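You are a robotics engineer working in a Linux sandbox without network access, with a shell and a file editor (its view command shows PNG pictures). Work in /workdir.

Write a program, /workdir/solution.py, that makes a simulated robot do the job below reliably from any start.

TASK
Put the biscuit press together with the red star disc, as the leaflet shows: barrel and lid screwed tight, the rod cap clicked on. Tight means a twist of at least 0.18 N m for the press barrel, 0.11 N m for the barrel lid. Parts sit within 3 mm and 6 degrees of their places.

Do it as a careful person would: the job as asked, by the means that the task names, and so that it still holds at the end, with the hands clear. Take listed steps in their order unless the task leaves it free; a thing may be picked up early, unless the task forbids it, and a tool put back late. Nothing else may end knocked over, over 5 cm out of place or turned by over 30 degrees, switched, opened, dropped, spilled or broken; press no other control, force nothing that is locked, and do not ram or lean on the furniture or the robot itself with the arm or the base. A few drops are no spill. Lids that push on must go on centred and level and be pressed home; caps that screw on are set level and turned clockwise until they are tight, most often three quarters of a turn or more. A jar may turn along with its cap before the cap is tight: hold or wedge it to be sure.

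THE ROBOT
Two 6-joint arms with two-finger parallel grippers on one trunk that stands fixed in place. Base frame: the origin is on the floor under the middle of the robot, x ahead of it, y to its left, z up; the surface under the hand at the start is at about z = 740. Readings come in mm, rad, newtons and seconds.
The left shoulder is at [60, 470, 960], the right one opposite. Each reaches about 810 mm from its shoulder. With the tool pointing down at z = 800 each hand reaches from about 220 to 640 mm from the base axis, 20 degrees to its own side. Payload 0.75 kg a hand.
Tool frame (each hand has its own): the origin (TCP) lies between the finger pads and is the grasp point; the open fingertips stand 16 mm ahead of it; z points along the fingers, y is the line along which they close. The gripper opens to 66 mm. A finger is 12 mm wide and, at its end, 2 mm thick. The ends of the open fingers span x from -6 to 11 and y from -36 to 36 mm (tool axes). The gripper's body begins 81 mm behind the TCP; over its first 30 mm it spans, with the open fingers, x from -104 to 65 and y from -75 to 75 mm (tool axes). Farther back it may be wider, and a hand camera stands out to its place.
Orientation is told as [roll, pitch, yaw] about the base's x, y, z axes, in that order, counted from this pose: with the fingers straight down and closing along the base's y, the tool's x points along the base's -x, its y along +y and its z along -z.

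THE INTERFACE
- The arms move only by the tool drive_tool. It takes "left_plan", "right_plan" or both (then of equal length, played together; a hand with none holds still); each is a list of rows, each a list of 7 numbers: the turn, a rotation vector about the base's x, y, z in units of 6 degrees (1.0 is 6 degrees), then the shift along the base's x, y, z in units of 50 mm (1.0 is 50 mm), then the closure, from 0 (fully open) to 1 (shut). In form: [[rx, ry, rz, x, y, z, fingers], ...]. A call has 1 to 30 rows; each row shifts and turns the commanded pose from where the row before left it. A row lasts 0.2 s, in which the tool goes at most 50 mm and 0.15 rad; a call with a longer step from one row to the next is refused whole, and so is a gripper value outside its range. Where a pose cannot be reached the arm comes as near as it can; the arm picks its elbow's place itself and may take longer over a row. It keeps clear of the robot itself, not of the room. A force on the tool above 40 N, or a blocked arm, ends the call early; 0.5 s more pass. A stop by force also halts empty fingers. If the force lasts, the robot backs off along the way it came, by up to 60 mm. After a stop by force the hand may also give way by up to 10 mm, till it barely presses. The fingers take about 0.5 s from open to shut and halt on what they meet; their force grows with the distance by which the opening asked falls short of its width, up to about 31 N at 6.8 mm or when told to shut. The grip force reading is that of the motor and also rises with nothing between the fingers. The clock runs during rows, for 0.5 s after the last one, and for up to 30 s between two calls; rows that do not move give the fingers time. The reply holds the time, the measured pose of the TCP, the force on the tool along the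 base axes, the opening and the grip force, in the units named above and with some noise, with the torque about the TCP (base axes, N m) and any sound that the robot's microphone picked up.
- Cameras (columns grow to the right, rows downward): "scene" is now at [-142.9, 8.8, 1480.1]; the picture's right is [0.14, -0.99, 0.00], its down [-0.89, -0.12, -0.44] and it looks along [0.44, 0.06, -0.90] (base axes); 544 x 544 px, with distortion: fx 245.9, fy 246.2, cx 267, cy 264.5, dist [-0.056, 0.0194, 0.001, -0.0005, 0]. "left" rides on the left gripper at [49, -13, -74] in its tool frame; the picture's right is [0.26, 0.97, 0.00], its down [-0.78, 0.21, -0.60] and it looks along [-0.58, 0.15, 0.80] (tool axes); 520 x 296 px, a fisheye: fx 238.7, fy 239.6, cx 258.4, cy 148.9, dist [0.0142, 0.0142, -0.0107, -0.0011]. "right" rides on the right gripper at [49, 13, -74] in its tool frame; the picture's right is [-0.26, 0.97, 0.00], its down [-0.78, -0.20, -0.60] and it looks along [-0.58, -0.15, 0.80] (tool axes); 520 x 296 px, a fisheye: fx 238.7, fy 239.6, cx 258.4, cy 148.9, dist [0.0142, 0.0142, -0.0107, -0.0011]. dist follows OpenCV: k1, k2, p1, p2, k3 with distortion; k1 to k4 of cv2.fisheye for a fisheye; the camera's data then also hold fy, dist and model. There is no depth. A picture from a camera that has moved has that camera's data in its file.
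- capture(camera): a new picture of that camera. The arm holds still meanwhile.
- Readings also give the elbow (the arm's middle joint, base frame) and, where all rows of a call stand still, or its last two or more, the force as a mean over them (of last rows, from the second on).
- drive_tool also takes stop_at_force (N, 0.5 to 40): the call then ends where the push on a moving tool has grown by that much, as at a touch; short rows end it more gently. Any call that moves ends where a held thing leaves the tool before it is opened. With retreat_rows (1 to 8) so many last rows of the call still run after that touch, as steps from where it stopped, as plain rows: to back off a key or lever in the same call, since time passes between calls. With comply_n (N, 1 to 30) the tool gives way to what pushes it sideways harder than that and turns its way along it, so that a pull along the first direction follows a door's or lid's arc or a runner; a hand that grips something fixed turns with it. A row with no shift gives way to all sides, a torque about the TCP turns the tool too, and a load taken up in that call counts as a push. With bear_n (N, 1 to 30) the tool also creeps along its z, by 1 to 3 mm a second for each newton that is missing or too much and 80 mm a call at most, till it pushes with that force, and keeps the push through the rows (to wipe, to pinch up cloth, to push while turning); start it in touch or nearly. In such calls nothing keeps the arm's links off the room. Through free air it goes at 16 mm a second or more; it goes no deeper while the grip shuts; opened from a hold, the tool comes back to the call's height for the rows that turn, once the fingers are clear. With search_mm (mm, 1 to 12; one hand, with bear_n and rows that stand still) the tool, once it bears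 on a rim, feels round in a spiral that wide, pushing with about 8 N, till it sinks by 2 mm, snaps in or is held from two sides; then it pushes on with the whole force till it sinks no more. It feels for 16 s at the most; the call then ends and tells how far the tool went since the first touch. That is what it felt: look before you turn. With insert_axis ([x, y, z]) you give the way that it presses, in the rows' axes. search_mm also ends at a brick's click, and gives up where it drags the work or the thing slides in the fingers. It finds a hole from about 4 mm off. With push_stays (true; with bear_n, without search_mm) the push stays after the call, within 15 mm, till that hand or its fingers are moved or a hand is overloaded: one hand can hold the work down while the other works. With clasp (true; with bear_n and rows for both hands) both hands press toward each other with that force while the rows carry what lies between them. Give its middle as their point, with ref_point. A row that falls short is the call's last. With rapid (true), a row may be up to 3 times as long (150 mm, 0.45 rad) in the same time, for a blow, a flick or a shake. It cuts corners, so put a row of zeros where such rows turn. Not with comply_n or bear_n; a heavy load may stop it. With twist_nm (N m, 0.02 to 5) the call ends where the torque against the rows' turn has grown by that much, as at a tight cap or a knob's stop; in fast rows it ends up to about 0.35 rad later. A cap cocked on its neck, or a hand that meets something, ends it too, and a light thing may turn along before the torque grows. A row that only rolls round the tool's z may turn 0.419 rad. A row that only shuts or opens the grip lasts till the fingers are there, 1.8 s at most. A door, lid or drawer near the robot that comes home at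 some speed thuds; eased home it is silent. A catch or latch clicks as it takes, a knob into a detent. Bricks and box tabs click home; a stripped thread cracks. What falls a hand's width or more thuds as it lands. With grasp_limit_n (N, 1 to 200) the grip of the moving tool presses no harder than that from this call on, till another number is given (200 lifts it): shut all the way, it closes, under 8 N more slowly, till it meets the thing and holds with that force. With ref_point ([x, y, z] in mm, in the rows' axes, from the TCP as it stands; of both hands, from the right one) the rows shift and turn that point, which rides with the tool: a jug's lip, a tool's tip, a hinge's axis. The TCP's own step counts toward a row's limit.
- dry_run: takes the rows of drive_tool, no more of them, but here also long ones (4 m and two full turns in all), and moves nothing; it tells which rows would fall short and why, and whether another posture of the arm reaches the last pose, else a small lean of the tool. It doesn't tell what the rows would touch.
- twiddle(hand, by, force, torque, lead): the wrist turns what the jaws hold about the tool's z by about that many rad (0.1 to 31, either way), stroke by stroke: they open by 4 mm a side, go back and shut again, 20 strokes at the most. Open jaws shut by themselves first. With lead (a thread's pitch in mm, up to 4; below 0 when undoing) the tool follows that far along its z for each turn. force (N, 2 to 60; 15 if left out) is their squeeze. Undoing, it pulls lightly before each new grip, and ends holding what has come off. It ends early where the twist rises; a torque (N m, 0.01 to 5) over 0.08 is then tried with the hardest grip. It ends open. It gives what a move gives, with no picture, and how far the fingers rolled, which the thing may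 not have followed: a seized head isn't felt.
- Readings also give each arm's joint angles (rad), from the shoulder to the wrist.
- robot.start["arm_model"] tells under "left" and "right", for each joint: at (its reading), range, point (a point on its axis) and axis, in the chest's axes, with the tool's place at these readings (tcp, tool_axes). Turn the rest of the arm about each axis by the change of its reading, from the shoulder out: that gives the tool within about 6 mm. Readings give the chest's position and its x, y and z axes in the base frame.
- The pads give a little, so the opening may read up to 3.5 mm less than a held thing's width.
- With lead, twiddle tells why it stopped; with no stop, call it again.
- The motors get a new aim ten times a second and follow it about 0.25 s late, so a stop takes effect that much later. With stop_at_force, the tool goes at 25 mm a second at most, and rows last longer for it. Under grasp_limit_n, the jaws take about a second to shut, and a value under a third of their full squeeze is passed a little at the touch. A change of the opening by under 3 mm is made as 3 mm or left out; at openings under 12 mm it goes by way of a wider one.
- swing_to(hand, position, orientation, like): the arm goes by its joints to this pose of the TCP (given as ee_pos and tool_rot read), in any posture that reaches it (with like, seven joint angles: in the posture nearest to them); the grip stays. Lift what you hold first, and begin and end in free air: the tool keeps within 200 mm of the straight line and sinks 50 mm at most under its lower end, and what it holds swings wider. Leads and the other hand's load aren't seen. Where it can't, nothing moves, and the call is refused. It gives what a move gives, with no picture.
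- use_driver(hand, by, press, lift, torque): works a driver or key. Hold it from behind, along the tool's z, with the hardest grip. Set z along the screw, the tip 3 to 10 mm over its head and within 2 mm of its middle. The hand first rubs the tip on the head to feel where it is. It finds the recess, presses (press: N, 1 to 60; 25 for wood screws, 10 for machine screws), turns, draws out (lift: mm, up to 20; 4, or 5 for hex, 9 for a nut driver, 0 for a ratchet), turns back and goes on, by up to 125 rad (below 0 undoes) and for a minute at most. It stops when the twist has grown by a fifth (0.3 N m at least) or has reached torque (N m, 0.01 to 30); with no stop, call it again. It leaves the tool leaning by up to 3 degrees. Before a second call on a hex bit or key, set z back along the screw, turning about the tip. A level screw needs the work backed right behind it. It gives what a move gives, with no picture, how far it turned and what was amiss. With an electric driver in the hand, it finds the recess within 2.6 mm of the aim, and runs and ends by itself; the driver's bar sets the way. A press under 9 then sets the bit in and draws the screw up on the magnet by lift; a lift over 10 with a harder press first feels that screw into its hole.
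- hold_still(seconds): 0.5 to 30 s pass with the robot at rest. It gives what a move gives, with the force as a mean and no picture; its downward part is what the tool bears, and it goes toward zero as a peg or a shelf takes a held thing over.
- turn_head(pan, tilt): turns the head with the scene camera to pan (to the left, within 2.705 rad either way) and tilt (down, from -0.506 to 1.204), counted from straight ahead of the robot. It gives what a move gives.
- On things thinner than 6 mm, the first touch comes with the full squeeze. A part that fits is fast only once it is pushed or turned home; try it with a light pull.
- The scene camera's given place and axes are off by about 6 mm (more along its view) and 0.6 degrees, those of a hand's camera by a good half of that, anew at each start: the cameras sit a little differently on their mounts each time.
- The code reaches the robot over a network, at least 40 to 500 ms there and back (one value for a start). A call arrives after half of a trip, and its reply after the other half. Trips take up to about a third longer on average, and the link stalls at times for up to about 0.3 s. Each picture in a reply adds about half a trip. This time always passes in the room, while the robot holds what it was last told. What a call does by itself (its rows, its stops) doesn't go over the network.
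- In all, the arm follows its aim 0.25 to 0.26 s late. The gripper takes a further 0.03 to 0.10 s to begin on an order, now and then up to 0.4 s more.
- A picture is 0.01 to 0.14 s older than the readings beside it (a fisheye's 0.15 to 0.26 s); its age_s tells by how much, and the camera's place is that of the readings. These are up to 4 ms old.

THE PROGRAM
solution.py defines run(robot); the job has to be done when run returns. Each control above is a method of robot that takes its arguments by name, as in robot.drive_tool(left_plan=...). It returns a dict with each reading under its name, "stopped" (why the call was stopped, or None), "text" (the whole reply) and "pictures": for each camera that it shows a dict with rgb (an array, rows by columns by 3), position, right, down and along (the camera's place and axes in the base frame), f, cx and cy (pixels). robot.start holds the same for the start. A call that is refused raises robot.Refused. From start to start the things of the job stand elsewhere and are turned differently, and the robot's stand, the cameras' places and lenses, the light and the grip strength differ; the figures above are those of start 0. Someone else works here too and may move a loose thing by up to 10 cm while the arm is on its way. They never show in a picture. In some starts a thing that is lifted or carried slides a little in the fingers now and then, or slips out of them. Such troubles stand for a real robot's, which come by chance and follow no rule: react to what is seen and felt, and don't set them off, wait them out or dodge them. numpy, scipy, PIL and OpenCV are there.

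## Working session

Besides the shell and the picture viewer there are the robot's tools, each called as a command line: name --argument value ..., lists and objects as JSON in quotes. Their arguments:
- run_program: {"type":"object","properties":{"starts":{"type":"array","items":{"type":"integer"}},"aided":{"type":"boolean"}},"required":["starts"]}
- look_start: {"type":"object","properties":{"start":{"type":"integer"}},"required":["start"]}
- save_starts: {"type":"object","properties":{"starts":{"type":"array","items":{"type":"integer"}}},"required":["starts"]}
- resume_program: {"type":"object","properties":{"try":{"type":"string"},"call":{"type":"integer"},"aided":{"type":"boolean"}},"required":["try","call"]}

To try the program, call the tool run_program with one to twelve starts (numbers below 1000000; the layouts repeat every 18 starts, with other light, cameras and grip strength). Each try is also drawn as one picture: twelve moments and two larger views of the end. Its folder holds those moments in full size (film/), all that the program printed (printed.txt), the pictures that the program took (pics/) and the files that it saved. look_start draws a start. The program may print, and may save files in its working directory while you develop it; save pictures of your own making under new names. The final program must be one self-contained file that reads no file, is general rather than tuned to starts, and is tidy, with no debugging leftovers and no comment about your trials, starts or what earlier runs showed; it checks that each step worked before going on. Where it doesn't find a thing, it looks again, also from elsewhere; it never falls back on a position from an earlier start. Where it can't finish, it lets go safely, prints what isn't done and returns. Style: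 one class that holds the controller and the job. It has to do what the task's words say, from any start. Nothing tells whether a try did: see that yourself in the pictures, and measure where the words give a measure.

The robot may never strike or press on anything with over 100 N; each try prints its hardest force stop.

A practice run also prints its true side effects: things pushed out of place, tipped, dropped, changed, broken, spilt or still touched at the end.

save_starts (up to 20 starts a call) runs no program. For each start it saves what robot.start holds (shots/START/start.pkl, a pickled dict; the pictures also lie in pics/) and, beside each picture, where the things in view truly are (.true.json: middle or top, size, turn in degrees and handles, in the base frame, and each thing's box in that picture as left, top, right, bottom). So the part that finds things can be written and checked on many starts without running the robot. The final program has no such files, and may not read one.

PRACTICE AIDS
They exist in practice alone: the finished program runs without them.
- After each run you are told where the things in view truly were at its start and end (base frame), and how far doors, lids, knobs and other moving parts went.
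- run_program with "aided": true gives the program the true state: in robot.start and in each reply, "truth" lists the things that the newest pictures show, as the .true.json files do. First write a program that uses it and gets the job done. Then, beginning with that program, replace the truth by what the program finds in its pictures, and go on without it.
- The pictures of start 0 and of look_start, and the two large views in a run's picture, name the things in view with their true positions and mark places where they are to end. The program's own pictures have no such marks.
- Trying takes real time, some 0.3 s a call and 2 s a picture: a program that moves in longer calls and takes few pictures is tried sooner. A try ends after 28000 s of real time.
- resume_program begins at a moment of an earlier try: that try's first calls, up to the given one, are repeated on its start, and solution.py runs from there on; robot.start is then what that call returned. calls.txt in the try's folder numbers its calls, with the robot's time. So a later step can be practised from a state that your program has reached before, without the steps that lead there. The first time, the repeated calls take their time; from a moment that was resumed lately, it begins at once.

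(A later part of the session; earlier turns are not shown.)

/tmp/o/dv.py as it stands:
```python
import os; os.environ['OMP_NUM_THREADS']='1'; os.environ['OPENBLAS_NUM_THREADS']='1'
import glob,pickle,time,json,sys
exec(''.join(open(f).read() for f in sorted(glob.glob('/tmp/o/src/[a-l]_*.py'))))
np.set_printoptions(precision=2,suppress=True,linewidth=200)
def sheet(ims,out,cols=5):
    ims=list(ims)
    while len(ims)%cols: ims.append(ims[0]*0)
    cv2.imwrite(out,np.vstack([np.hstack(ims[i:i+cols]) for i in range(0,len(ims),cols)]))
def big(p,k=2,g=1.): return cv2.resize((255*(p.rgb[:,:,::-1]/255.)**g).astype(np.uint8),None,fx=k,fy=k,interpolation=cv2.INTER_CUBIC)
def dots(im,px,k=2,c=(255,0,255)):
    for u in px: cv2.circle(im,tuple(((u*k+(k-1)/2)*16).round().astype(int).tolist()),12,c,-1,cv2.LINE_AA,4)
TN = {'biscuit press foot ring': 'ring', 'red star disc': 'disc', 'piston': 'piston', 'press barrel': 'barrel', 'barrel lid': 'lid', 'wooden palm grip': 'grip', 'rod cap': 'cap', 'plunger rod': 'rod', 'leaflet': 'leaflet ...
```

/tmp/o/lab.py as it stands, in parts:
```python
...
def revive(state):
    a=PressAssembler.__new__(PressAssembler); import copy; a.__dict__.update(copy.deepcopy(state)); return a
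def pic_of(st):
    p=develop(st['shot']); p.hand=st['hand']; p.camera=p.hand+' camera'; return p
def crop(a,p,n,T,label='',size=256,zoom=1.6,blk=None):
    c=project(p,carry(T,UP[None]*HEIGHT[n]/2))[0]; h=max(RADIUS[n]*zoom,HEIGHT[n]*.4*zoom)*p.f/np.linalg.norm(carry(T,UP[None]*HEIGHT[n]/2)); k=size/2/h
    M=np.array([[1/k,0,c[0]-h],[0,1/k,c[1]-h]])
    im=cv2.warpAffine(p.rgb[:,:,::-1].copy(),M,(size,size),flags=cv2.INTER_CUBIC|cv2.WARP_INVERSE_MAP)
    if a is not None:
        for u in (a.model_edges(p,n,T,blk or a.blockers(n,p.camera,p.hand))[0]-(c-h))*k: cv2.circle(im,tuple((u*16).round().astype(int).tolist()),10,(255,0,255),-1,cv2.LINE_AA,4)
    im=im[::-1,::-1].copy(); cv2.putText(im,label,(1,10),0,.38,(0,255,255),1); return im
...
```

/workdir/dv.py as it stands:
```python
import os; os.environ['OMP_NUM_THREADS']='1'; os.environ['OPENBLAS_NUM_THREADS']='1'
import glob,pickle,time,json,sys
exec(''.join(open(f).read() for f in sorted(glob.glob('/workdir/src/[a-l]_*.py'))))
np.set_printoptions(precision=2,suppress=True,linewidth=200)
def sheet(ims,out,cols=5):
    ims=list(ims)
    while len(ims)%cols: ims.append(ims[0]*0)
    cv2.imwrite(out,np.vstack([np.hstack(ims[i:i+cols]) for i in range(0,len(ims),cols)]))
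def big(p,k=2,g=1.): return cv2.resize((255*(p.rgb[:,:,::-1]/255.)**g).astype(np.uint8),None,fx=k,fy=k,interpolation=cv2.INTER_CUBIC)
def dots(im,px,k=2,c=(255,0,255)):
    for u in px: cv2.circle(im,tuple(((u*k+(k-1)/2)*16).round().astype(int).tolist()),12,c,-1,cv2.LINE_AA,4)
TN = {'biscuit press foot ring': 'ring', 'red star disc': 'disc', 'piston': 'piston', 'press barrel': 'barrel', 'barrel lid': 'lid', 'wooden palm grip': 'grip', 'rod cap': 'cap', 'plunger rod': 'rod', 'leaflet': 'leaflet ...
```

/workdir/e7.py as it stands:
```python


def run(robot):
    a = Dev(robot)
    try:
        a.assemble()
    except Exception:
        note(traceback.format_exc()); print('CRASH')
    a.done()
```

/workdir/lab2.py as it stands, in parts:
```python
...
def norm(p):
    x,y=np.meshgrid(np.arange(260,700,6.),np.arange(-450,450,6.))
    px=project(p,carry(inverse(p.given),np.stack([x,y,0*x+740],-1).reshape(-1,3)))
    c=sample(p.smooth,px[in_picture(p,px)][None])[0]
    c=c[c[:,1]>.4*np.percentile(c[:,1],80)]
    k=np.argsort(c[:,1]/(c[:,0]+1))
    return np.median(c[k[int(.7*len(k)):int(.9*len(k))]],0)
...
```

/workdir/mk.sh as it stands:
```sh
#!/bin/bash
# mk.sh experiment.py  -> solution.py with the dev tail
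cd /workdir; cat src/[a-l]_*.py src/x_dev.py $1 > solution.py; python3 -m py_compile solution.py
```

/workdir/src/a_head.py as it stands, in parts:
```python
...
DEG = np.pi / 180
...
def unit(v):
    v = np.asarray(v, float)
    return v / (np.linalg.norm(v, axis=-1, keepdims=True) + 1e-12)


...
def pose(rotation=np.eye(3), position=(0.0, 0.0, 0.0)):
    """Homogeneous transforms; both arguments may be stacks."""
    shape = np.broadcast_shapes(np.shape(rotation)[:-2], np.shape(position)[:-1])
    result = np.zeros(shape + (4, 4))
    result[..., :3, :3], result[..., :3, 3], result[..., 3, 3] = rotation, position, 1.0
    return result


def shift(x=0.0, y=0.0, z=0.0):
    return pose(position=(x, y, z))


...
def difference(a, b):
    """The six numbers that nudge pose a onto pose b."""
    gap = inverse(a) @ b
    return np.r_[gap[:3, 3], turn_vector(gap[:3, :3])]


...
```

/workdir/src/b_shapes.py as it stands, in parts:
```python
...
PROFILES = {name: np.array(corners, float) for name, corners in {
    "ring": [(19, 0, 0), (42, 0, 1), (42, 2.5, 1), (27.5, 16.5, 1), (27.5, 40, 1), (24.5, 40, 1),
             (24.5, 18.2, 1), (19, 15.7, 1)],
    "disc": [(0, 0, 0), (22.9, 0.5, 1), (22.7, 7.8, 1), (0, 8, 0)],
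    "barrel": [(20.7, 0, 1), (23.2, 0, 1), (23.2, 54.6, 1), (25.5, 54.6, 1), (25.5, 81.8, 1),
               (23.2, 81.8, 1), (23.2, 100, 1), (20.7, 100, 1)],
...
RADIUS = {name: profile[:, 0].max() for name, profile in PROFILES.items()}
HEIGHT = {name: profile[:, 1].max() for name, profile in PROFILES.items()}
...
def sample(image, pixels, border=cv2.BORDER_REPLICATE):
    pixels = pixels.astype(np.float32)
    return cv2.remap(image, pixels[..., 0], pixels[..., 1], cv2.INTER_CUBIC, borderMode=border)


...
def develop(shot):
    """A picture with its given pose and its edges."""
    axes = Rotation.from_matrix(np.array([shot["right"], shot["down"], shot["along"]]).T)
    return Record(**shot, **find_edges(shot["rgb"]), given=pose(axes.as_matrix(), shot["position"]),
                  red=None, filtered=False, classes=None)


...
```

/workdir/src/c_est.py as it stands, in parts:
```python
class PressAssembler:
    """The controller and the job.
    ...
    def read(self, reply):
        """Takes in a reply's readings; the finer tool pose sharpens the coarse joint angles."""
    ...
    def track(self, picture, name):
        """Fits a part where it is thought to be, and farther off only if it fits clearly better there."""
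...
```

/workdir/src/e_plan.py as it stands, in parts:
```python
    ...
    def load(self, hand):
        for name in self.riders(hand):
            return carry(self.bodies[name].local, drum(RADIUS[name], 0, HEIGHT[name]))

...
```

```bash
cd /workdir; ls runs/039_start139 runs/039_start139/pics | head -30; ls runs/039_start139/pics | wc -l; head -c 1500 runs/039_start139/calls.txt; echo; tail -n 5 runs/039_start139/calls.txt | cut -c1-400; for s in $(seq 132 143); do echo "$s: $(cat runs/039_start$s/printed.txt | head -3)"; done
```

```text
runs/039_start139:
calls.txt
film
film.png
pics
printed.txt
solution.py

runs/039_start139/pics:
000_left.json
000_left.png
000_right.json
000_right.png
000_scene.json
000_scene.png
001_left.json
001_left.png
003_right.json
003_right.png
005_scene.json
005_scene.png
007_left.json
007_left.png
010_right.json
010_right.png
013_left.json
013_left.png
016_right.json
016_right.png
020_left.json
642
1 0.1 s capture
2 2.4 s swing_to
3 2.5 s capture
4 4.2 s swing_to
5 4.3 s capture
6 9.0 s drive_tool
7 9.1 s capture
8 33.9 s drive_tool
9 34.0 s capture
10 55.5 s drive_tool
11 55.6 s capture
12 74.5 s drive_tool
13 74.6 s capture
14 80.7 s drive_tool
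15 84.4 s drive_tool
16 84.5 s capture
17 93.8 s drive_tool
18 98.5 s drive_tool
19 98.6 s capture
20 107.6 s drive_tool
21 107.7 s capture
22 117.7 s drive_tool
23 117.8 s capture
24 125.2 s drive_tool
25 125.3 s capture
26 136.7 s drive_tool
27 140.6 s drive_tool
28 140.7 s capture
29 146.8 s drive_tool
30 147.0 s capture
31 155.9 s drive_tool
32 156.0 s capture
33 163.3 s drive_tool
34 163.4 s capture
35 173.7 s drive_tool
36 176.7 s drive_tool
37 176.9 s capture
38 185.5 s drive_tool
39 185.6 s capture
40 196.0 s drive_tool
41 196.1 s capture
42 206.2 s drive_tool
43 206.3 s capture
44 217.0 s drive_tool
45 217.1 s capture
46 221.2 s drive_tool
47 221.3 s capture
48 227.0 s drive_tool
49 227.1 s capture
50 236.2 s drive_tool
51 236.3 s capture
52 243.1 s drive_tool
53 247.4 s drive_tool
54 247.5 s capture
55 261.3 s drive_tool
56 261.4 s capture
57 264.0 s drive_tool
58 264.1 s capture
59 266.2 s drive_tool
60 268.8 s drive_tool
61 268.9 s capture
62 271.3 s drive_tool
63 272.9 s drive_tool
64 274.4 s drive_tool
65 277.0 s drive_tool
66 277.1 s capture
67 279.3 s drive_tool
68 286.0 s drive_tool
69 288.0 s drive_tool
70 288.2 s capture
71 290.4 s drive_tool
72 293.1 s drive_tool
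73 294.3 s drive_tool
74 295.7 s drive_tool
7
1037 2709.1 s capture
1038 2713.8 s drive_tool
1039 2717.7 s drive_tool
1040 2718.9 s swing_to
1041 2724.9 s drive_tool
132: 
133: 
134: 
135: 
136: 
137: 
138: 
139: Stopped because the cap is the wrong way round. Not done: click on the cap.
140: 
141: 
142: 
143: 
```

View /workdir/runs/039_start139/film.png

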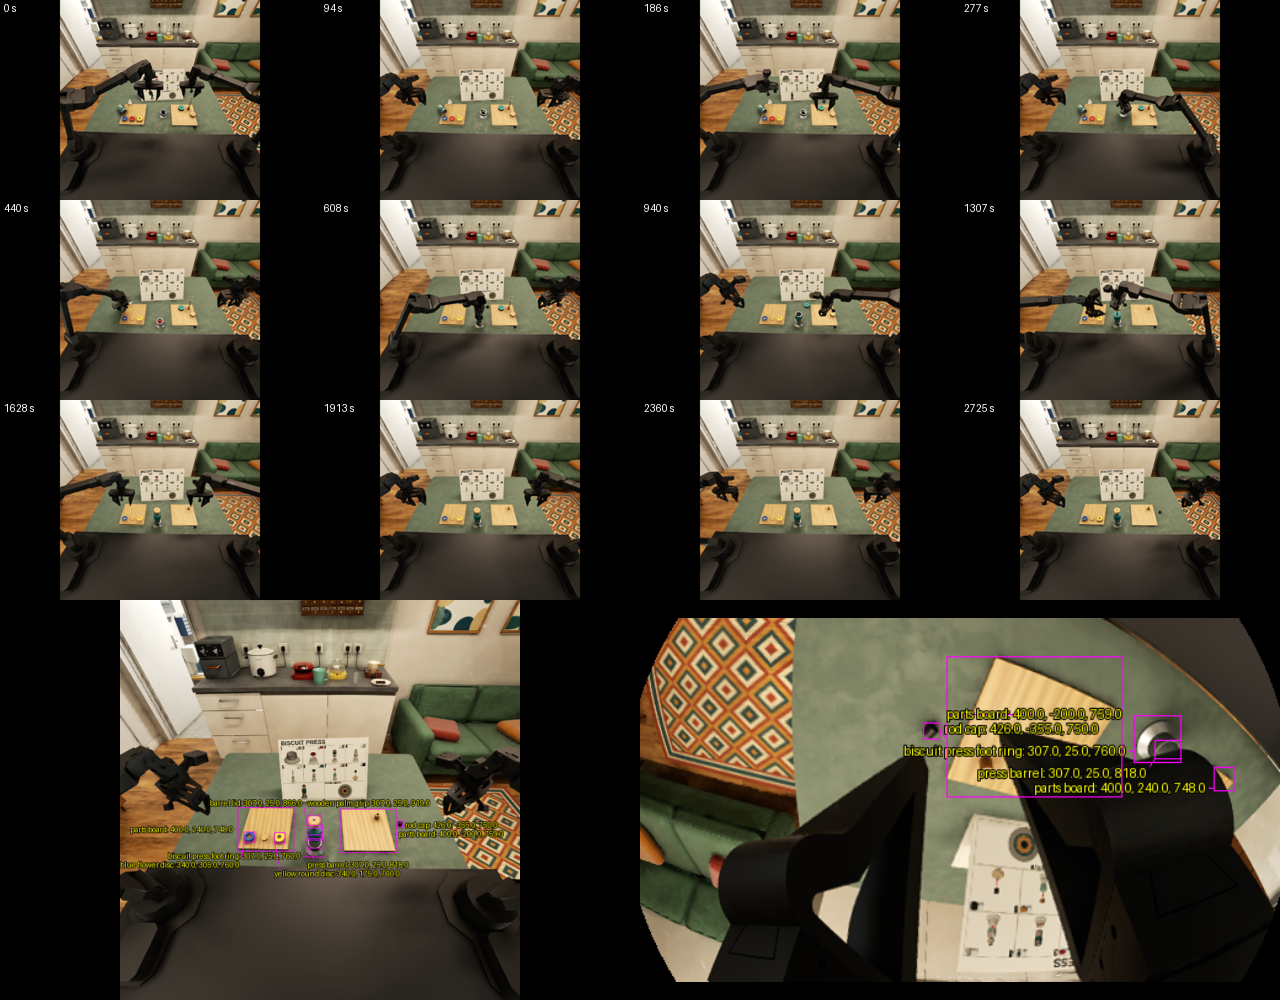

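```bash
cd /workdir && awk '$2>1480' runs/039_start139/calls.txt | awk '{printf "%s:%d%s ", $1, $2, substr($4,1,1)} END {print ""}' | fold -w 220; cat show.py | head -40
```

```text
606:1488d 607:1492d 608:1492c 609:1497d 610:1497c 611:1502d 612:1502c 613:1508d 614:1508c 615:1514d 616:1517d 617:1517c 618:1524d 619:1524c 620:1528d 621:1528c 622:1536d 623:1536c 624:1542d 625:1542c 626:1547d 627:1547c 
628:1552d 629:1552c 630:1561d 631:1561c 632:1566d 633:1570d 634:1570c 635:1580d 636:1580c 637:1588d 638:1588c 639:1597d 640:1597c 641:1607d 642:1614d 643:1615d 644:1615c 645:1621d 646:1621c 647:1627d 648:1627c 649:1631d 
650:1632c 651:1635d 652:1636c 653:1641d 654:1644d 655:1645c 656:1651d 657:1656d 658:1656c 659:1661d 660:1661c 661:1666d 662:1666c 663:1671d 664:1671c 665:1679d 666:1683d 667:1683c 668:1688d 669:1689c 670:1694d 671:1694c 
672:1700d 673:1700c 674:1707d 675:1710d 676:1711c 677:1717d 678:1717c 679:1721d 680:1722c 681:1730d 682:1730c 683:1736d 684:1736c 685:1740d 686:1740c 687:1745d 688:1745c 689:1754d 690:1754c 691:1759d 692:1763d 693:1763c 
694:1773d 695:1773c 696:1781d 697:1781c 698:1793d 699:1793c 700:1802d 701:1803c 702:1812d 703:1818d 704:1820d 705:1820c 706:1826d 707:1826c 708:1832d 709:1832c 710:1836d 711:1836c 712:1839d 713:1839c 714:1844d 715:1847d 
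716:1847c 717:1854d 718:1859d 719:1859c 720:1864d 721:1864c 722:1869d 723:1870c 724:1877d 725:1877c 726:1885d 727:1889d 728:1889c 729:1894d 730:1894c 731:1900d 732:1900c 733:1906d 734:1906c 735:1913d 736:1916d 737:1916c 
738:1923d 739:1923c 740:1931d 741:1931c 742:1939d 743:1939c 744:1945d 745:1945c 746:1949d 747:1950c 748:1955d 749:1955c 750:1963d 751:1963c 752:1968d 753:1972d 754:1972c 755:1981d 756:1981c 757:1989d 758:1989c 759:1991d 
760:1996d 761:1996c 762:2006d 763:2006c 764:2016d 765:2023d 766:2024d 767:2024c 768:2030d 769:2031c 770:2038d 771:2038c 772:2042d 773:2042c 774:2045d 775:2045c 776:2051d 777:2054d 778:2054c 779:2061d 780:2065d 781:2065c 
782:2070d 783:2070c 784:2078d 785:2078c 786:2083d 787:2083c 788:2090d 789:2094d 790:2094c 791:2100d 792:2100c 793:2105d 794:2105c 795:2111d 796:2112c 797:2118d 798:2121d 799:2121c 800:2128d 801:2128c 802:2134d 803:2134c 
804:2142d 805:2143c 806:2148d 807:2149c 808:2153d 809:2153c 810:2156d 811:2156c 812:2164d 813:2164c 814:2169d 815:2173d 816:2173c 817:2183d 818:2183c 819:2191d 820:2191c 821:2199d 822:2200c 823:2207d 824:2207c 825:2210d 
826:2214d 827:2214c 828:2224d 829:2224c 830:2234d 831:2241d 832:2242d 833:2242c 834:2249d 835:2249c 836:2254d 837:2254c 838:2258d 839:2258c 840:2261d 841:2261c 842:2265d 843:2269d 844:2269c 845:2275d 846:2280d 847:2280c 
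848:2285d 849:2285c 850:2290d 851:2290c 852:2295d 853:2295c 854:2304d 855:2308d 856:2308c 857:2313d 858:2313c 859:2318d 860:2318c 861:2325d 862:2325c 863:2331d 864:2334d 865:2334c 866:2341d 867:2341c 868:2346d 869:2346c 
870:2354d 871:2354c 872:2360d 873:2360c 874:2364d 875:2364c 876:2369d 877:2369c 878:2377d 879:2377c 880:2382d 881:2386d 882:2387c 883:2396d 884:2396c 885:2403d 886:2403c 887:2405d 888:2406d 889:2409d 890:2409c 891:2411d 
892:2412d 893:2415d 894:2415c 895:2419d 896:2420s 897:2423d 898:2426d 899:2433d 900:2436d 901:2436c 902:2444d 903:2446d 904:2448d 905:2448c 906:2448c 907:2450d 908:2452d 909:2454d 910:2454c 911:2458d 912:2462d 913:2465d 
914:2466s 915:2473d 916:2476d 917:2483d 918:2485d 919:2485c 920:2489d 921:2496d 922:2497d 923:2500d 924:2500c 925:2501c 926:2503d 927:2505d 928:2507d 929:2507c 930:2507c 931:2509d 932:2511d 933:2513d 934:2514d 935:2516d 
936:2522d 937:2522c 938:2523c 939:2525d 940:2525c 941:2525c 942:2528d 943:2529d 944:2531d 945:2533d 946:2533c 947:2533c 948:2535d 949:2537d 950:2539d 951:2541d 952:2543d 953:2547d 954:2547c 955:2548c 956:2550d 957:2551d 
958:2552c 959:2552c 960:2554d 961:2556d 962:2558d 963:2558c 964:2558c 965:2560d 966:2562d 967:2563d 968:2563c 969:2564c 970:2566d 971:2568d 972:2570d 973:2572d 974:2579d 975:2580d 976:2582d 977:2582c 978:2583c 979:2585d 
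980:2587d 981:2588d 982:2590d 983:2592d 984:2593d 985:2595d 986:2595c 987:2596c 988:2598d 989:2599d 990:2601d 991:2603d 992:2604d 993:2606d 994:2612d 995:2612c 996:2613c 997:2615d 998:2617d 999:2617c 1000:2617c 1001:2620
d 1002:2621d 1003:2623d 1004:2623c 1005:2623c 1006:2626d 1007:2627d 1008:2629d 1009:2631d 1010:2635d 1011:2638d 1012:2645d 1013:2646s 1014:2649d 1015:2652d 1016:2658d 1017:2661d 1018:2661c 1019:2669d 1020:2670d 1021:2672
d 1022:2673c 1023:2673c 1024:2676d 1025:2677d 1026:2677c 1027:2686d 1028:2693d 1029:2696d 1030:2697c 1031:2699d 1032:2700d 1033:2703d 1034:2704d 1035:2705d 1036:2708d 1037:2709c 1038:2713d 1039:2717d 1040:2718s 1041:2724
d 
# show.py run_dir n1 n2 ... (call numbers; ranges a-b)  [env K scale, C cols]
exec(open('lab.py').read().split("if __name__")[0])
d=glob.glob('runs/*'+sys.argv[1]+'*')[-1] if not os.path.isdir(sys.argv[1]) else sys.argv[1]
L=pickle.load(open(d+'/log.pkl','rb')); k=float(os.environ.get('K',1)); ims=[]
want=set()
for x in sys.argv[2:]:
    lo,hi=(x.split('-')*2)[:2] if '-' in x else (x,x); want|=set(range(int(lo),int(hi)+1))
for st in L['states']:
    if st['n'] not in want: continue
    p=pic_of(st); a=revive(st['state']); im=big(p,k,float(os.environ.get('G',1)))
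    if not os.environ.get('RAW'):
      for n,r,f,_ in st['fits']:
        for u in f.pixels[::1 if k>1.4 else 2]: cv2.circle(im,tuple(((u*k+(k-1)/2)*16).round().astype(int).tolist()),8,(255,0,255) if r else (0,0,255),-1,cv2.LINE_AA,4)
    im=im[::-1,::-1].copy(); cv2.putText(im,f"{st['n']} {st['hand']}",(5,15),0,.5,(0,255,255),1); ims.append(im)
sheet(ims,'v/m.png',min(len(ims),int(os.environ.get('C',3))))
```

```bash
cd /workdir && cat > crop.py <<'EOF'
# crop.py run_dir x y z lo hi : crops round a base-frame point from the pictures lo..hi of a try
import sys,glob,json,cv2,numpy as np,os
d=sys.argv[1]; P=np.array(list(map(float,sys.argv[2:5]))); lo,hi=int(sys.argv[5]),int(sys.argv[6]); ims=[]
R=int(os.environ.get('R',40)); S=int(os.environ.get('S',160)); C=int(os.environ.get('C',8))
for f in sorted(glob.glob(d+'/pics/*.png'),key=lambda f:int(os.path.basename(f).split('_')[0])):
    n=int(os.path.basename(f).split('_')[0])
    if not lo<=n<=hi or 'scene' in f: continue
    j=json.load(open(f[:-4]+'.json')); v=P-np.array(j['position']); c=np.array([v@j['right'],v@j['down'],v@j['along']])
    r=np.hypot(*c[:2]); th=np.arctan2(r,c[2]); u=(c[:2]/r*th*j['f']+(j['cx'],j['cy'])).astype(int)
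    if not (5<u[0]<515 and 5<u[1]<291): continue
    im=cv2.copyMakeBorder(cv2.imread(f),R,R,R,R,cv2.BORDER_CONSTANT)[u[1]:u[1]+2*R,u[0]:u[0]+2*R]
    im=cv2.resize(im[::-1,::-1],(S,S),interpolation=cv2.INTER_CUBIC); cv2.putText(im,f"{n}{os.path.basename(f).split('_')[1][0]} {np.linalg.norm(v):.0f}",(2,12),0,.42,(0,255,255),1); ims.append(im)
ims=ims[:int(os.environ.get('N',40))]
while len(ims)%C: ims.append(0*ims[0])
cv2.imwrite('v/m.png',np.vstack([np.hstack(ims[i:i+C]) for i in range(0,len(ims),C)])); print(len(ims))
EOF
ls runs/039_start139/pics | tail -4; python3 crop.py runs/039_start139 277 -278 750 600 900
```

```text
997_right.json
997_right.png
999_left.json
999_left.png
40
```

View /workdir/v/m.png

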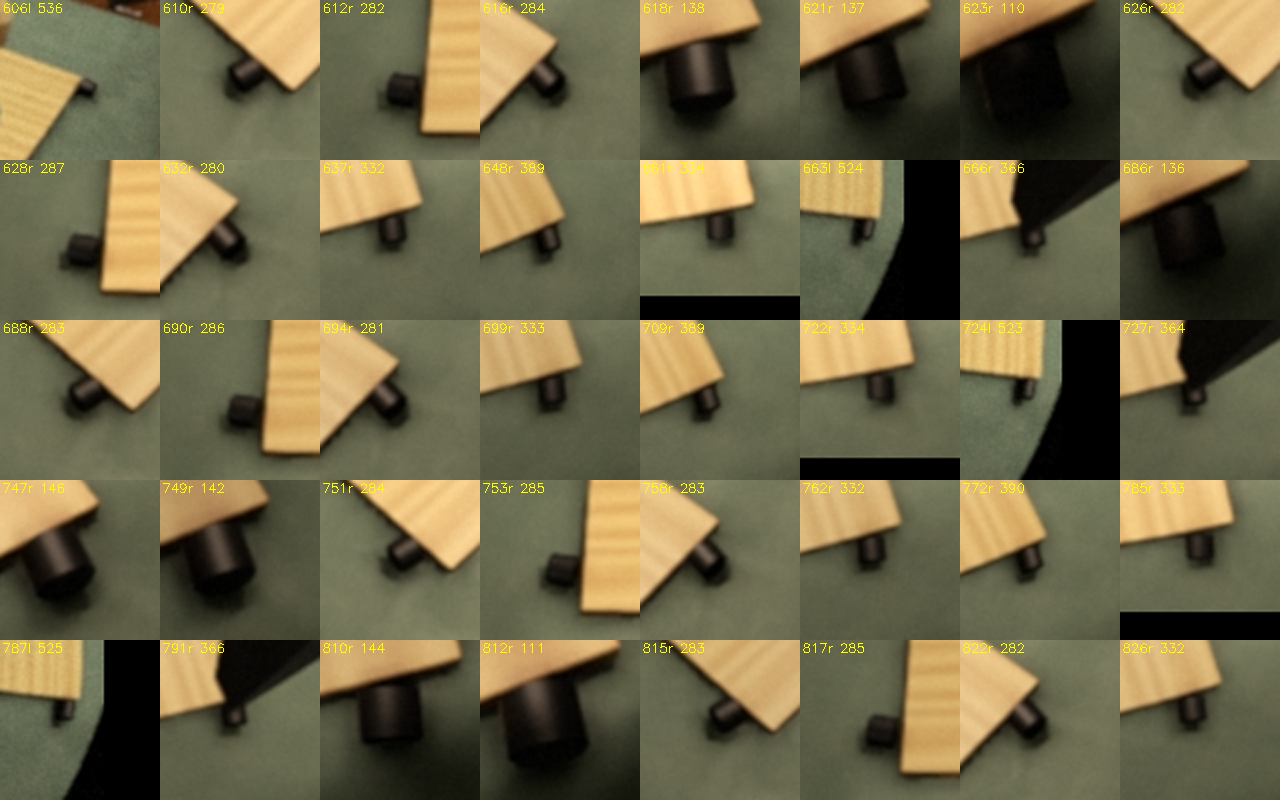

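```bash
cd /workdir && python3 crop.py runs/039_start139 426 -355 750 1010 1041 && cp v/m.png v/m2.png; python3 - <<'EOF'
import cv2,numpy as np,glob
ims=[]
for n in (882,884,886,889,893,900,904,909,918,923,924,928,929):
    for f in glob.glob(f'/workdir/runs/039_start139/pics/{n}_*.png')[:1]:
        im=cv2.imread(f)[::-1,::-1].copy(); im=(255*(im/255)**0.7).astype(np.uint8); cv2.putText(im,f.split('/')[-1],(5,15),0,.5,(0,255,255),1); ims.append(im)
ims=ims[:12]
while len(ims)%3: ims.append(0*ims[0])
cv2.imwrite('/workdir/v/m.png',np.vstack([np.hstack(ims[i:i+3]) for i in range(0,len(ims),3)])); print(len(ims))
EOF
./mk.sh e7.py
```

```text
8
3
```

View /workdir/v/m.png

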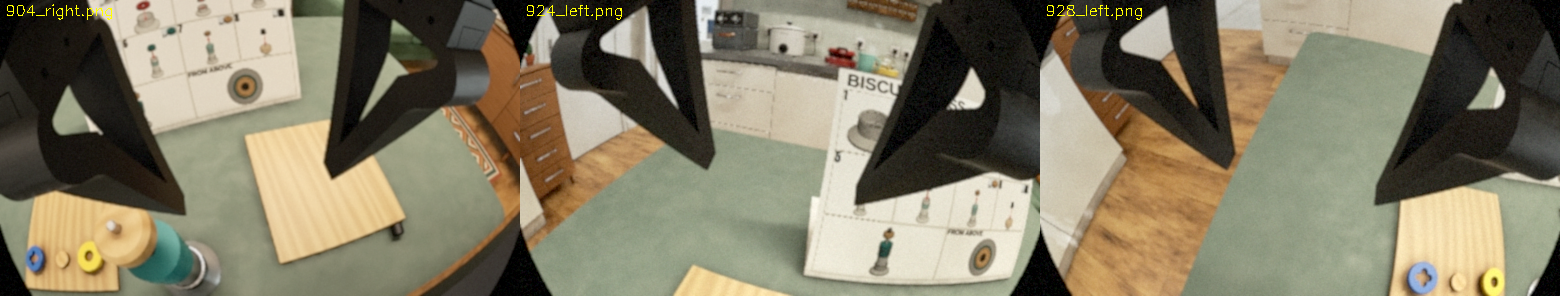

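run_program --starts '[139]'

```text
start 139: the program ran to its end; ended at 1648 s after 705 calls; force stops 0; side effects: none; picture: runs/040_start139/film.png
truly, at the start (base frame, mm): biscuit press foot ring middle [397.0, -24.0, 760.0], turned 106.0 degrees; red star disc middle [340.0, 240.0, 760.0], turned -90.0 degrees; piston middle [519.0, 297.0, 765.0], turned -81.0 degrees; plunger rod middle [455.0, -255.0, 827.0], turned -90.0 degrees; wooden palm grip middle [390.0, -280.0, 760.0], turned -83.0 degrees; press barrel middle [426.0, 346.0, 772.0], turned 45.0 degrees; barrel lid middle [460.0, -189.0, 758.0], turned 66.0 degrees; rod cap middle [277.0, -278.0, 750.0], turned 80.0 degrees; parts board middle [400.0, -200.0, 759.0], turned -90.0 degrees; yellow round disc middle [340.0, 175.0, 760.0], turned -90.0 degrees; leaflet middle [661.0, -11.0, 873.0], turned -86.0 degrees; parts board middle [400.0, 240.0, 748.0], turned -90.0 degrees; blue flower disc middle [340.0, 305.0, 760.0], turned -90.0 degrees
truly, at the end (base frame, mm): biscuit press foot ring middle [309.0, 27.0, 760.0], turned -23.0 degrees; plunger rod middle [309.0, 27.0, 861.0], turned 80.0 degrees; wooden palm grip middle [310.0, 28.0, 919.0], turned 2.0 degrees; press barrel middle [309.0, 27.0, 818.0], turned 100.0 degrees; barrel lid middle [309.0, 27.0, 866.0], turned -154.0 degrees; rod cap middle [310.0, 27.0, 939.0], turned 92.0 degrees; blue flower disc middle [340.0, 305.0, 760.0], turned -90.0 degrees; yellow round disc middle [340.0, 175.0, 760.0], turned -90.0 degrees; parts board middle [400.0, 240.0, 748.0], turned -90.0 degrees; parts board middle [400.0, -200.0, 759.0], turned -90.0 degrees
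```

```bash
cd /workdir; grep -E 'SETBACK|RESTAGE|STOPPED|ODD|CRASH|FIND|CHECK' runs/040_start139/log.txt | cut -c1-160; grep -n -i "cap" runs/040_start139/log.txt | tail -42 | cut -c1-210; ls runs/039_start139/pics | sed 's/_.*//' | sort -n | tail -1
```

```text
#54 t210 CHECKPOINT survey
  #62 drive_tool STOPPED stopped in row 10 (right hand): the held thing left the tool; the commanded pose is now the measured one | time: 231.6 left_ee_pos: [25
#65 t236 SETBACK fit_disc the ring isn't between the fingers
#65 t236 FIND ring
#147 t407 CHECKPOINT fit_disc
#260 t651 CHECKPOINT fit_barrel
#308 t752 CHECKPOINT fit_piston
#369 t880 CHECKPOINT fit_rod
  #386 drive_tool STOPPED stopped in row 8 (right hand): the held thing left the tool; the commanded pose is now the measured one | time: 920.6 left_ee_pos: [25
#386 t921 SETBACK fit_lid the right arm was stopped on its way
#389 t926 SETBACK fit_lid the lid isn't between the fingers
#389 t926 FIND lid
#519 t1187 CHECKPOINT fit_lid
#571 t1315 CHECKPOINT fit_grip
#571 t1315 FIND cap
#703 t1638 CHECKPOINT fit_cap
26:#32 t131 detected cap 0.31 [ 280.4 -291.2  759.5] tilt 95
27:#33 t137 r cap 0.47/54 d0.0,0.0 s0 | leaflet 0.51/45 d0.0,0.0 s0
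44:#54 t210     cap est [ 280.8 -282.7  758.7] tilt 95.0 rel [-120.4 -263.    19.8] true None
337:#571 t1315 FIND cap
339:#576 t1334 detected cap 0.36 [ 286.5 -290.   759.5] tilt 101
340:#579 t1352 r cap 0.47/59 d0.0,0.0 s0 | leaflet 0.61/40 d0.0,0.0 s0
359:#630 t1497 plan cap right cost 2.4 lean 90 h 8 w 40 [ 0.9  0.2  2.2 -0.3  0.8  1.4]
361:#632 t1505 cap top -0.04 0.51 2.6410356 1.1589859 2.9907334
362:#633 t1511 r cap 0.29/123 d4.2,7.5 s4
363:#634 t1511 cap top -0.03 0.71 1.832555 0.72162193 2.111106
364:#637 t1517 r cap 0.32/157 d2.9,2.0 s1
365:#641 t1522 grip cap at [ 0.4 -0.3  0.7] axis [57.3  0.3  0.1]
367:#643 t1526 r cap! 0.27/182 d1.4,1.5 s0
368:#644 t1526 cap top 0.0 0.98 3.41182 2.4544969 3.660274
369:#644 t1526 r cap 0.47/127 d2.0,2.5 s1
371:#651 t1548 cap top 1.0 0.41 83.43784 71.19231 80.83412
373:#655 t1560 cap top 1.0 0.42 78.56801 68.8366 74.49629
374:#656 t1560 r closed press 0.34/184 d0.8,0.2 s0 | plunger 0.38/188 d0.3,0.4 s1 | cap! 0.18/135 d1.4,1.5 s0
377:#661 t1568 cap top 1.0 0.71 83.871704 78.74542 84.29346
379:#662 t1568 cap top 1.0 1.07 57.53081 54.87712 59.52237
381:#665 t1574 sank cap 200 [ -0.3  -0.3 195.3] [0.0, -0.6, 2.0] []
382:#666 t1576 lowered cap 191 0 [  0.6   0.2 195.4] [-2.1, -2.1, 5.2] []
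386:#672 t1585 l closed press 0.53/130 d1.4,0.2 s3 | cap 0.55/139 d0.0,0.0 s1
387:#673 t1585 l closed press 0.50/129 d1.3,0.1 s1 | cap 0.54/140 d1.1,0.7 s1 | plunger 0.43/266 d1.2,0.7 s25
388:#674 t1585 r closed press 0.50/486 d0.4,0.2 s0 | cap 0.35/130 d2.7,1.3 s1 | plunger 0.42/189 d0.8,0.2 s3
389:#674 t1585 confirm cap 192 [  0.3   0.1 192.7] 0.2
390:#674 t1585 plan cap left cost 0.7 lean 0 h 23 w 40 [-1.1  0.5  0.9  0.   1.7 -2.4]
391:#681 t1608 l closed press 0.50/234 d2.9,0.2 s1 | cap 0.35/103 d0.9,1.1 s1
392:#684 t1612 l closed press 0.51/269 d1.5,0.5 s3 | cap 0.35/124 d1.2,0.7 s1
394:#697 t1632 l closed press 0.51/288 d0.6,0.3 s1 | cap 0.41/134 d1.8,0.4 s2
396:#701 t1638 l closed press 0.49/261 d4.9,0.3 s13 | cap 0.34/99 d0.0,0.0 s0
398:#703 t1638 l closed press 0.49/257 d0.2,0.5 s2 | cap 0.36/99 d0.7,0.6 s0 | plunger 0.42/229 d1.4,0.6 s5
399:#703 t1638 confirm cap 192 [  1.   -0.1 190.8] 0.28
401:#703 t1638     cap est [308.7  24.2 938.6] tilt 0.5 rel [  1.   -0.1 190.8] true None
403:#703 t1638 CHECKPOINT fit_cap
1097
```

```bash
cd /workdir && cat lab.py | head -50; cat t28.py; nproc
```

```text
exec(open('dv.py').read())
def revive(state):
    a=PressAssembler.__new__(PressAssembler); import copy; a.__dict__.update(copy.deepcopy(state)); return a
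def pic_of(st):
    p=develop(st['shot']); p.hand=st['hand']; p.camera=p.hand+' camera'; return p
def crop(a,p,n,T,label='',size=256,zoom=1.6,blk=None):
    c=project(p,carry(T,UP[None]*HEIGHT[n]/2))[0]; h=max(RADIUS[n]*zoom,HEIGHT[n]*.4*zoom)*p.f/np.linalg.norm(carry(T,UP[None]*HEIGHT[n]/2)); k=size/2/h
    M=np.array([[1/k,0,c[0]-h],[0,1/k,c[1]-h]])
    im=cv2.warpAffine(p.rgb[:,:,::-1].copy(),M,(size,size),flags=cv2.INTER_CUBIC|cv2.WARP_INVERSE_MAP)
    if a is not None:
        for u in (a.model_edges(p,n,T,blk or a.blockers(n,p.camera,p.hand))[0]-(c-h))*k: cv2.circle(im,tuple((u*16).round().astype(int).tolist()),10,(255,0,255),-1,cv2.LINE_AA,4)
    im=im[::-1,::-1].copy(); cv2.putText(im,label,(1,10),0,.38,(0,255,255),1); return im
if __name__=='__main__':
  out=[]
  for d in sorted(glob.glob('runs/00[89]_start*')):
    L=pickle.load(open(d+'/log.pkl','rb')); truth=L['states'][-1]['truth']
    for i,st in enumerate(L['states']):
        if i in (0,1,4,7): continue
        p=pic_of(st); a=revive(st['state'])
        for n in ['disc','lid','ring','piston','barrel','rod','grip','cap']:
            t=truth.get(n)
            if not t: continue
            c=np.array(t['centre']); tilt=t['tilt']*DEG
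            px=project(p,carry(inverse(a.where(p.camera)),c[None]))
            if not in_picture(p,px)[0]: continue
            best=None
            for az in (np.arange(0,360,30 if n=='barrel' else 60) if tilt>3*DEG else [0]):
                ax=np.array([np.sin(tilt)*np.cos(az*DEG),np.sin(tilt)*np.sin(az*DEG),np.cos(tilt)])
                T=pose(align(UP,ax),c)@shift(z=-HEIGHT[n]/2)
                a.put(n,None,T,[1.5]*3+[(10 if tilt>3*DEG else .5)*DEG]*2+[1e-3])
                e,s=a.relative(n,p.camera)
                f=a.match(p,n,e,s@a.covariance@s.T+np.eye(6)*1e-6)
                if f and (best is None or f.merit>best[0].merit): best=(f,T)
            if best and best[0].score>.4 and best[0].count>40:
                a.put(n,None,best[1],[1.5]*3+[(10 if tilt>3*DEG else .5)*DEG]*2+[1e-3])
                a.observe(p,n)
                out.append((d,i,n,a.last_fit.pose,a.last_fit.score,a.last_fit.count))
            else:
                del a.bodies[n]
                out.append((d,i,n,None,best and best[0].score,best and best[0].count))
    print(d,flush=True)
  pickle.dump(out,open('lab.pkl','wb'))
exec(open('lab.py').read().split("if __name__")[0])
log=[]; PressAssembler.trace=lambda s,*a: log.append(a); R=[]
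for d in sorted(glob.glob('runs/03[37]_start*')+glob.glob('runs/03[12]_start*'))[int(sys.argv[1])::2]:
    try: L=pickle.load(open(d+'/log.pkl','rb'))
    except Exception: continue
    for st in L['states']:
        fs=[f for n,r,f,_ in st['fits'] if n=='barrel' and r]
        if not fs: continue
        p=pic_of(st); a=revive(st['state']); f=fs[-1]
        a.shows_band(p,f.pose); x=log[-1][1:]
        a.shows_band(p,f.pose@pose(TOOL_DOWN,100*UP)); b=st['state']['bodies'].get('barrel')
        R.append((d[5:],st['n'],str(b and b.parent),*x,*log[-1][1:]))
pickle.dump(R,open(f'v/r28_{sys.argv[1]}.pkl','wb'))
2
```

```bash
cd /workdir && sed -n 80,141p src/x_dev.py; cat det.sh; ls *.py *.sh | tr '\n' ' '
```

```text
        finally: s.say('   width', s.arms[hand].width, s.reply[hand + '_grasp_force'])

    def detect(s, picture, name, least=LEAST_EVIDENCE):
        r = super().detect(picture, name, least)
        if r and name != 'rod':
            s.fits.append((name, r, s.last_fit, np.zeros(6))); s.say('detected', name, '%.2f' % s.bodies[name].evidence, s.where(name)[:3, 3], 'tilt %.0f' % (angle(s.where(name)[:3, 2], UP) / DEG))
        return r

    def true(s, *names):
        return [(n, t['centre'], t['tilt'], t['yaw']) for n in names for t in [s.robot.truth.get(n)] if t]

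    def snapshot(s):
        return copy.deepcopy({k: v for k, v in s.__dict__.items() if k not in ('robot', 'points', 'views', 'states', 'last_fit', 'reply', 'pic', 'fits', 'bare_table', 'beyond_table')})

    def take_picture(s, hand, shot=None):
        s.flush()
        p = super().take_picture(hand, shot); s.pic, s.fits = p, []
        s.states.append(dict(n=s.robot.n, hand=hand, state=s.snapshot(), shot={k: v for k, v in vars(p).items() if k not in ('smooth', 'maps', 'given', 'hand', 'camera', 'edges', 'classes', 'red', 'filtered')}, truth=dict(s.robot.truth), fits=s.fits))
        return p

    def observe(s, picture, name):
        before = s.relative(name, picture.camera)[0]; s.last_fit = None
        r = super().observe(picture, name); f = s.last_fit
        if f is not None:
            d = difference(before @ shift(z=HEIGHT[name] / 2), f.pose @ shift(z=HEIGHT[name] / 2))
            s.fits.append((name, r, f, d))
        return r

    def flush(s):
        if getattr(s, 'pic', None) is None or not s.fits: return
        s.say(s.pic.hand[0], ' | '.join(f"{n}{'' if r else '?' if r is None else '!'} {f.score:.2f}/{f.count} d{np.linalg.norm(d[:3]):.1f},{np.linalg.norm(d[3:5]) / DEG:.1f} s{getattr(f, 'surprise', 0):.0f}" for n, r, f, d in s.fits))
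        s.pic = None

    def look(s, *a, **k):
        r = super().look(*a, **k); s.flush(); return r

    def compare(s, *names):
        for n in names:
            T = s.where(n); t = s.robot.truth.get({'racked rod': 'rod', 'open press': 'ring', 'closed press': 'ring', 'plunger': 'rod'}.get(n, n))
            rel = inverse(s.where(s.base)) @ T if s.base in s.bodies else T
            s.say('   ', n, 'est', carry(T, UP[None] * HEIGHT[n] / 2)[0], 'tilt %.1f' % (angle(T[:3, 2], UP) / DEG), 'rel', rel[:3, 3], 'true', t and (t['centre'], t['tilt'], t['yaw']))

    def checkpoint(s, tag):
        s.flush(); s.say('CHECKPOINT', tag); s.points[tag] = (s.robot.n, s.snapshot())

    @classmethod
    def resume(cls, robot, folder, tag=None, n=None):
        s = cls.__new__(cls); L = pickle.load(open(f'/workdir/runs/{folder}/log.pkl', 'rb'))
        s.views, s.states, s.t0, s.points = [], [], time.time(), {}
        k, state = L['points'][tag] if tag else (n, next((x['state'] for x in L['states'] if x['n'] == n), L['end']))
        s.let_downs = []; s.__dict__.update(state); s.t0 = time.time(); s.robot = Spy(robot); s.robot.n = k
        s.bare_table = L['maps']; s.beyond_table = L.get('beyond', np.abs(GROUND[..., 1]) > 560)
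        if s.bare_table.shape[1] < 590: s.bare_table = np.pad(s.bare_table, ((0, 0), (35, 35)))
        s.read(robot.start)
        for a in s.arms.values():
            if getattr(a, 'hold', None): a.hold = next((h for h in sum(HOLDS.values(), []) if (h.radius, h.height, h.leans) == (a.hold.radius, a.hold.height, a.hold.leans)), a.hold)
        return s

    def done(s):
        s.flush()
        pickle.dump(dict(states=s.states, calls=s.robot.calls, end=s.snapshot(), points=s.points, maps=s.bare_table, beyond=s.beyond_table), open('log.pkl', 'wb'))
        note('real', round(time.time() - s.t0), 'cpu', round(time.process_time()), 'pics', len(s.states), 'errors', {h: (a.error[:6] / DEG).round(1).tolist() for h, a in s.arms.items()})
(python3 det.py 0 2 ${1:-0} > d0.txt 2>&1 & python3 det.py 1 2 ${1:-0} > d1.txt 2>&1; wait); cat d0.txt d1.txt | sort -n
python3 -c "
exec(open('dv.py').read()); ims=sum([pickle.load(open(f'ims{i}.pkl','rb')) for i in (0,1)],[]); print(len(ims)); sheet(ims,'v/m.png',12)"
base.py calls.py crop.py crops.py dbg.py dbg2.py det.py det.sh dv.py e1.py e10.py e11.py e2.py e3.py e4.py e5.py e6.py e7.py e8.py e9.py ed.py events.py final.py fing.py fing2.py fit0.py kin2.py lab.py lab2.py lg.sh mk.sh mont.py off.py p1.py p2.py p3.py p4.py p5.py plans.py q1.py q2.py q3.py q4.py q5.py q6.py q7.py q8.py rd.sh replay.py sc.py show.py solution.py st.py stiff.py t1.py t10.py t11.py t12.py t13.py t14.py t15.py t16.py t17.py t18.py t19.py t2.py t20.py t21.py t22.py t23.py t24.py t25.py t26.py t27.py t28.py t3.py t4.py t5.py t6.py t7.py t8.py t9.py tab.py trims.py trims2.py trims3.py vis0.py zoom.py 
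```

```bash
cd /workdir && cat dv.py | head; cat > t29.py <<'EOF'
exec(open('lab.py').read().split("if __name__")[0])
PressAssembler.trace=lambda s,*a: None
old=edge_candidates
def make(knee,power):
  def new(picture, pixels, normals, reach):
    steps = np.arange(-reach - 1, reach + 1.01, 0.25)
    line = pixels[:, None] + normals[:, None] * steps[:, None]
    across = normals[:, None, ::-1] * (1, -1)
    colours = sum(sample(picture.smooth, line + side * across) for side in (-1, 0, 1)) / 3
    slope = np.linalg.norm(colours[:, 4:] - colours[:, :-4], axis=2)
    before, here, after = slope[:, :-2], slope[:, 1:-1], slope[:, 2:]
    peak = (here > before) & (here >= after)
    offsets = steps[3:-3] + 0.125 * peak * (before - after) / np.minimum(before + after - 2 * here, -1e-6)
    faint = 12 * np.clip((colours.mean(2).max(1, keepdims=True) + 8) / knee, 0.05, 1)**power
    return offsets, peak * here**2 / (here**2 + faint**2)
  return new
V=[old,make(58,.75)]
R=[]
for d in sorted(glob.glob('runs/037_start*')+glob.glob('runs/040*')+glob.glob('runs/038*'))[int(sys.argv[1])::2]:
    L=pickle.load(open(d+'/log.pkl','rb'))
    for i,st in enumerate(L['states']):
        names={n for n,r,f,_ in st['fits'] if n in PROFILES and n in st['state']['bodies']}
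        if not ('cap' in names or i%6==0) or st['n']<45: continue
        p=pic_of(st)
        for n in names:
            if n!='cap' and i%6: continue
            row=[]
            for off in (0,1):
              fs=[]
              for v in V:
                edge_candidates=v; a=revive(st['state'])
                if off:
                    if a.bodies[n].parent is not None or n==a.base: continue
                    a.bodies[n].local=shift(*(2.6*RADIUS[n]+10)*unit([np.cos(i),np.sin(i),0]))@a.bodies[n].local
                fs.append(a.track(p,n))
              if len(fs)==2 and all(fs):
                m=shift(z=HEIGHT[n]/2); dd=difference(fs[0].pose@m,fs[1].pose@m)
                R.append((d[5:],st['n'],n,off,str(a.bodies[n].parent),fs[0].count,fs[0].score,fs[1].score,np.linalg.norm(dd[:3]),np.linalg.norm(dd[3:5])/DEG))
pickle.dump(R,open(f'v/r29_{sys.argv[1]}.pkl','wb'))
EOF
time (python3 t29.py 0 & python3 t29.py 1; wait); python3 - <<'EOF'
import pickle,numpy as np
R=sum([pickle.load(open(f'/workdir/v/r29_{i}.pkl','rb')) for i in (0,1)],[])
for off in (0,1):
  for n in sorted({r[2] for r in R}):
    x=np.array([r[5:] for r in R if r[2]==n and r[3]==off and r[5]>60])
    if len(x): print(off,n,len(x),'old',np.percentile(x[:,1],[5,50,95]).round(2),'new',np.percentile(x[:,2],[5,50,95]).round(2),'>.28',(x[:,1]>.28).mean().round(2),(x[:,2]>.28).mean().round(2),'shift',np.percentile(x[:,3],[50,95]).round(2),np.percentile(x[:,4],[50,95]).round(2))
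for r in R:
    if r[0].startswith('040') and r[2]=='cap' and r[5]>60 and r[1]<650: print(r[:6],np.round(r[6:],2))
EOF
```

```text
import os; os.environ['OMP_NUM_THREADS']='1'; os.environ['OPENBLAS_NUM_THREADS']='1'
import glob,pickle,time,json,sys
exec(''.join(open(f).read() for f in sorted(glob.glob('/workdir/src/[a-l]_*.py'))))
np.set_printoptions(precision=2,suppress=True,linewidth=200)
def sheet(ims,out,cols=5):
    ims=list(ims)
    while len(ims)%cols: ims.append(ims[0]*0)
    cv2.imwrite(out,np.vstack([np.hstack(ims[i:i+cols]) for i in range(0,len(ims),cols)]))
def big(p,k=2,g=1.): return cv2.resize((255*(p.rgb[:,:,::-1]/255.)**g).astype(np.uint8),None,fx=k,fy=k,interpolation=cv2.INTER_CUBIC)
def dots(im,px,k=2,c=(255,0,255)):
0 barrel 52 old [0.37 0.47 0.63] new [0.37 0.48 0.64] >.28 1.0 1.0 shift [0.01 0.07] [0.01 0.09]
0 cap 148 old [0.32 0.52 0.64] new [0.35 0.54 0.64] >.28 0.97 0.98 shift [0.04 0.33] [0.11 1.33]
0 closed press 43 old [0.46 0.57 0.72] new [0.46 0.6  0.73] >.28 0.98 0.98 shift [0.02 0.07] [0.01 0.03]
0 disc 15 old [0.52 0.66 0.7 ] new [0.52 0.66 0.7 ] >.28 1.0 1.0 shift [0. 0.] [0. 0.]
0 grip 28 old [0.33 0.46 0.58] new [0.33 0.46 0.58] >.28 1.0 1.0 shift [0.   0.11] [0.   0.05]
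0 lid 70 old [0.48 0.65 0.76] new [0.49 0.65 0.76] >.28 1.0 1.0 shift [0.01 0.06] [0.02 0.05]
0 open press 99 old [0.34 0.51 0.64] new [0.34 0.52 0.64] >.28 0.98 0.99 shift [0.02 0.1 ] [0.01 0.06]
0 piston 42 old [0.41 0.59 0.73] new [0.46 0.59 0.73] >.28 0.95 0.98 shift [0.   0.04] [0.   0.08]
0 plunger 18 old [0.36 0.45 0.58] new [0.36 0.45 0.58] >.28 1.0 1.0 shift [0.03 0.13] [0.01 0.04]
0 racked rod 11 old [0.36 0.47 0.57] new [0.36 0.47 0.57] >.28 1.0 1.0 shift [0. 0.] [0. 0.]
0 ring 70 old [0.42 0.6  0.71] new [0.44 0.6  0.72] >.28 1.0 1.0 shift [0.01 0.08] [0.01 0.05]
0 rod 67 old [0.35 0.53 0.67] new [0.37 0.53 0.67] >.28 0.99 0.99 shift [0.   0.14] [0.  0.1]
1 barrel 6 old [0.09 0.17 0.54] new [0.09 0.22 0.54] >.28 0.33 0.33 shift [ 0.08 14.43] [ 0.11 14.52]
1 cap 39 old [0.02 0.06 0.34] new [0.02 0.06 0.34] >.28 0.08 0.13 shift [0.  0.7] [0.   3.05]
1 grip 4 old [0.03 0.07 0.08] new [0.03 0.07 0.08] >.28 0.0 0.0 shift [0.   0.14] [0.   0.25]
1 lid 7 old [0.01 0.03 0.16] new [0.01 0.03 0.16] >.28 0.0 0.0 shift [0.   0.13] [0.   0.12]
1 piston 5 old [0.01 0.02 0.77] new [0.01 0.02 0.77] >.28 0.4 0.4 shift [0.   0.23] [0.   0.01]
1 racked rod 11 old [0.05 0.08 0.14] new [0.05 0.08 0.13] >.28 0.0 0.0 shift [0.   0.21] [0.   0.12]
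('040_start139', 632, 'cap', 0, 'None', 123) [0.28 0.33 0.13 0.73]
('040_start139', 632, 'cap', 1, 'None', 118) [0.17 0.17 3.41 7.78]
('040_start139', 634, 'cap', 0, 'None', 157) [0.32 0.39 0.08 0.43]
('040_start139', 634, 'cap', 1, 'None', 157) [0.03 0.03 0.11 0.41]
('040_start139', 638, 'cap', 0, 'None', 182) [0.27 0.34 0.1  0.12]
('040_start139', 638, 'cap', 1, 'None', 154) [0.01 0.02 0.05 0.46]
('040_start139', 644, 'cap', 0, 'right', 127) [0.47 0.49 0.13 0.38]
real	1m21.081s
user	2m37.738s
sys	0m2.113s
```

```bash
cd /workdir && R=45 S=210 C=6 N=24 python3 crop.py runs/039_start139 307 25 950 960 1075
```

```text
24
```

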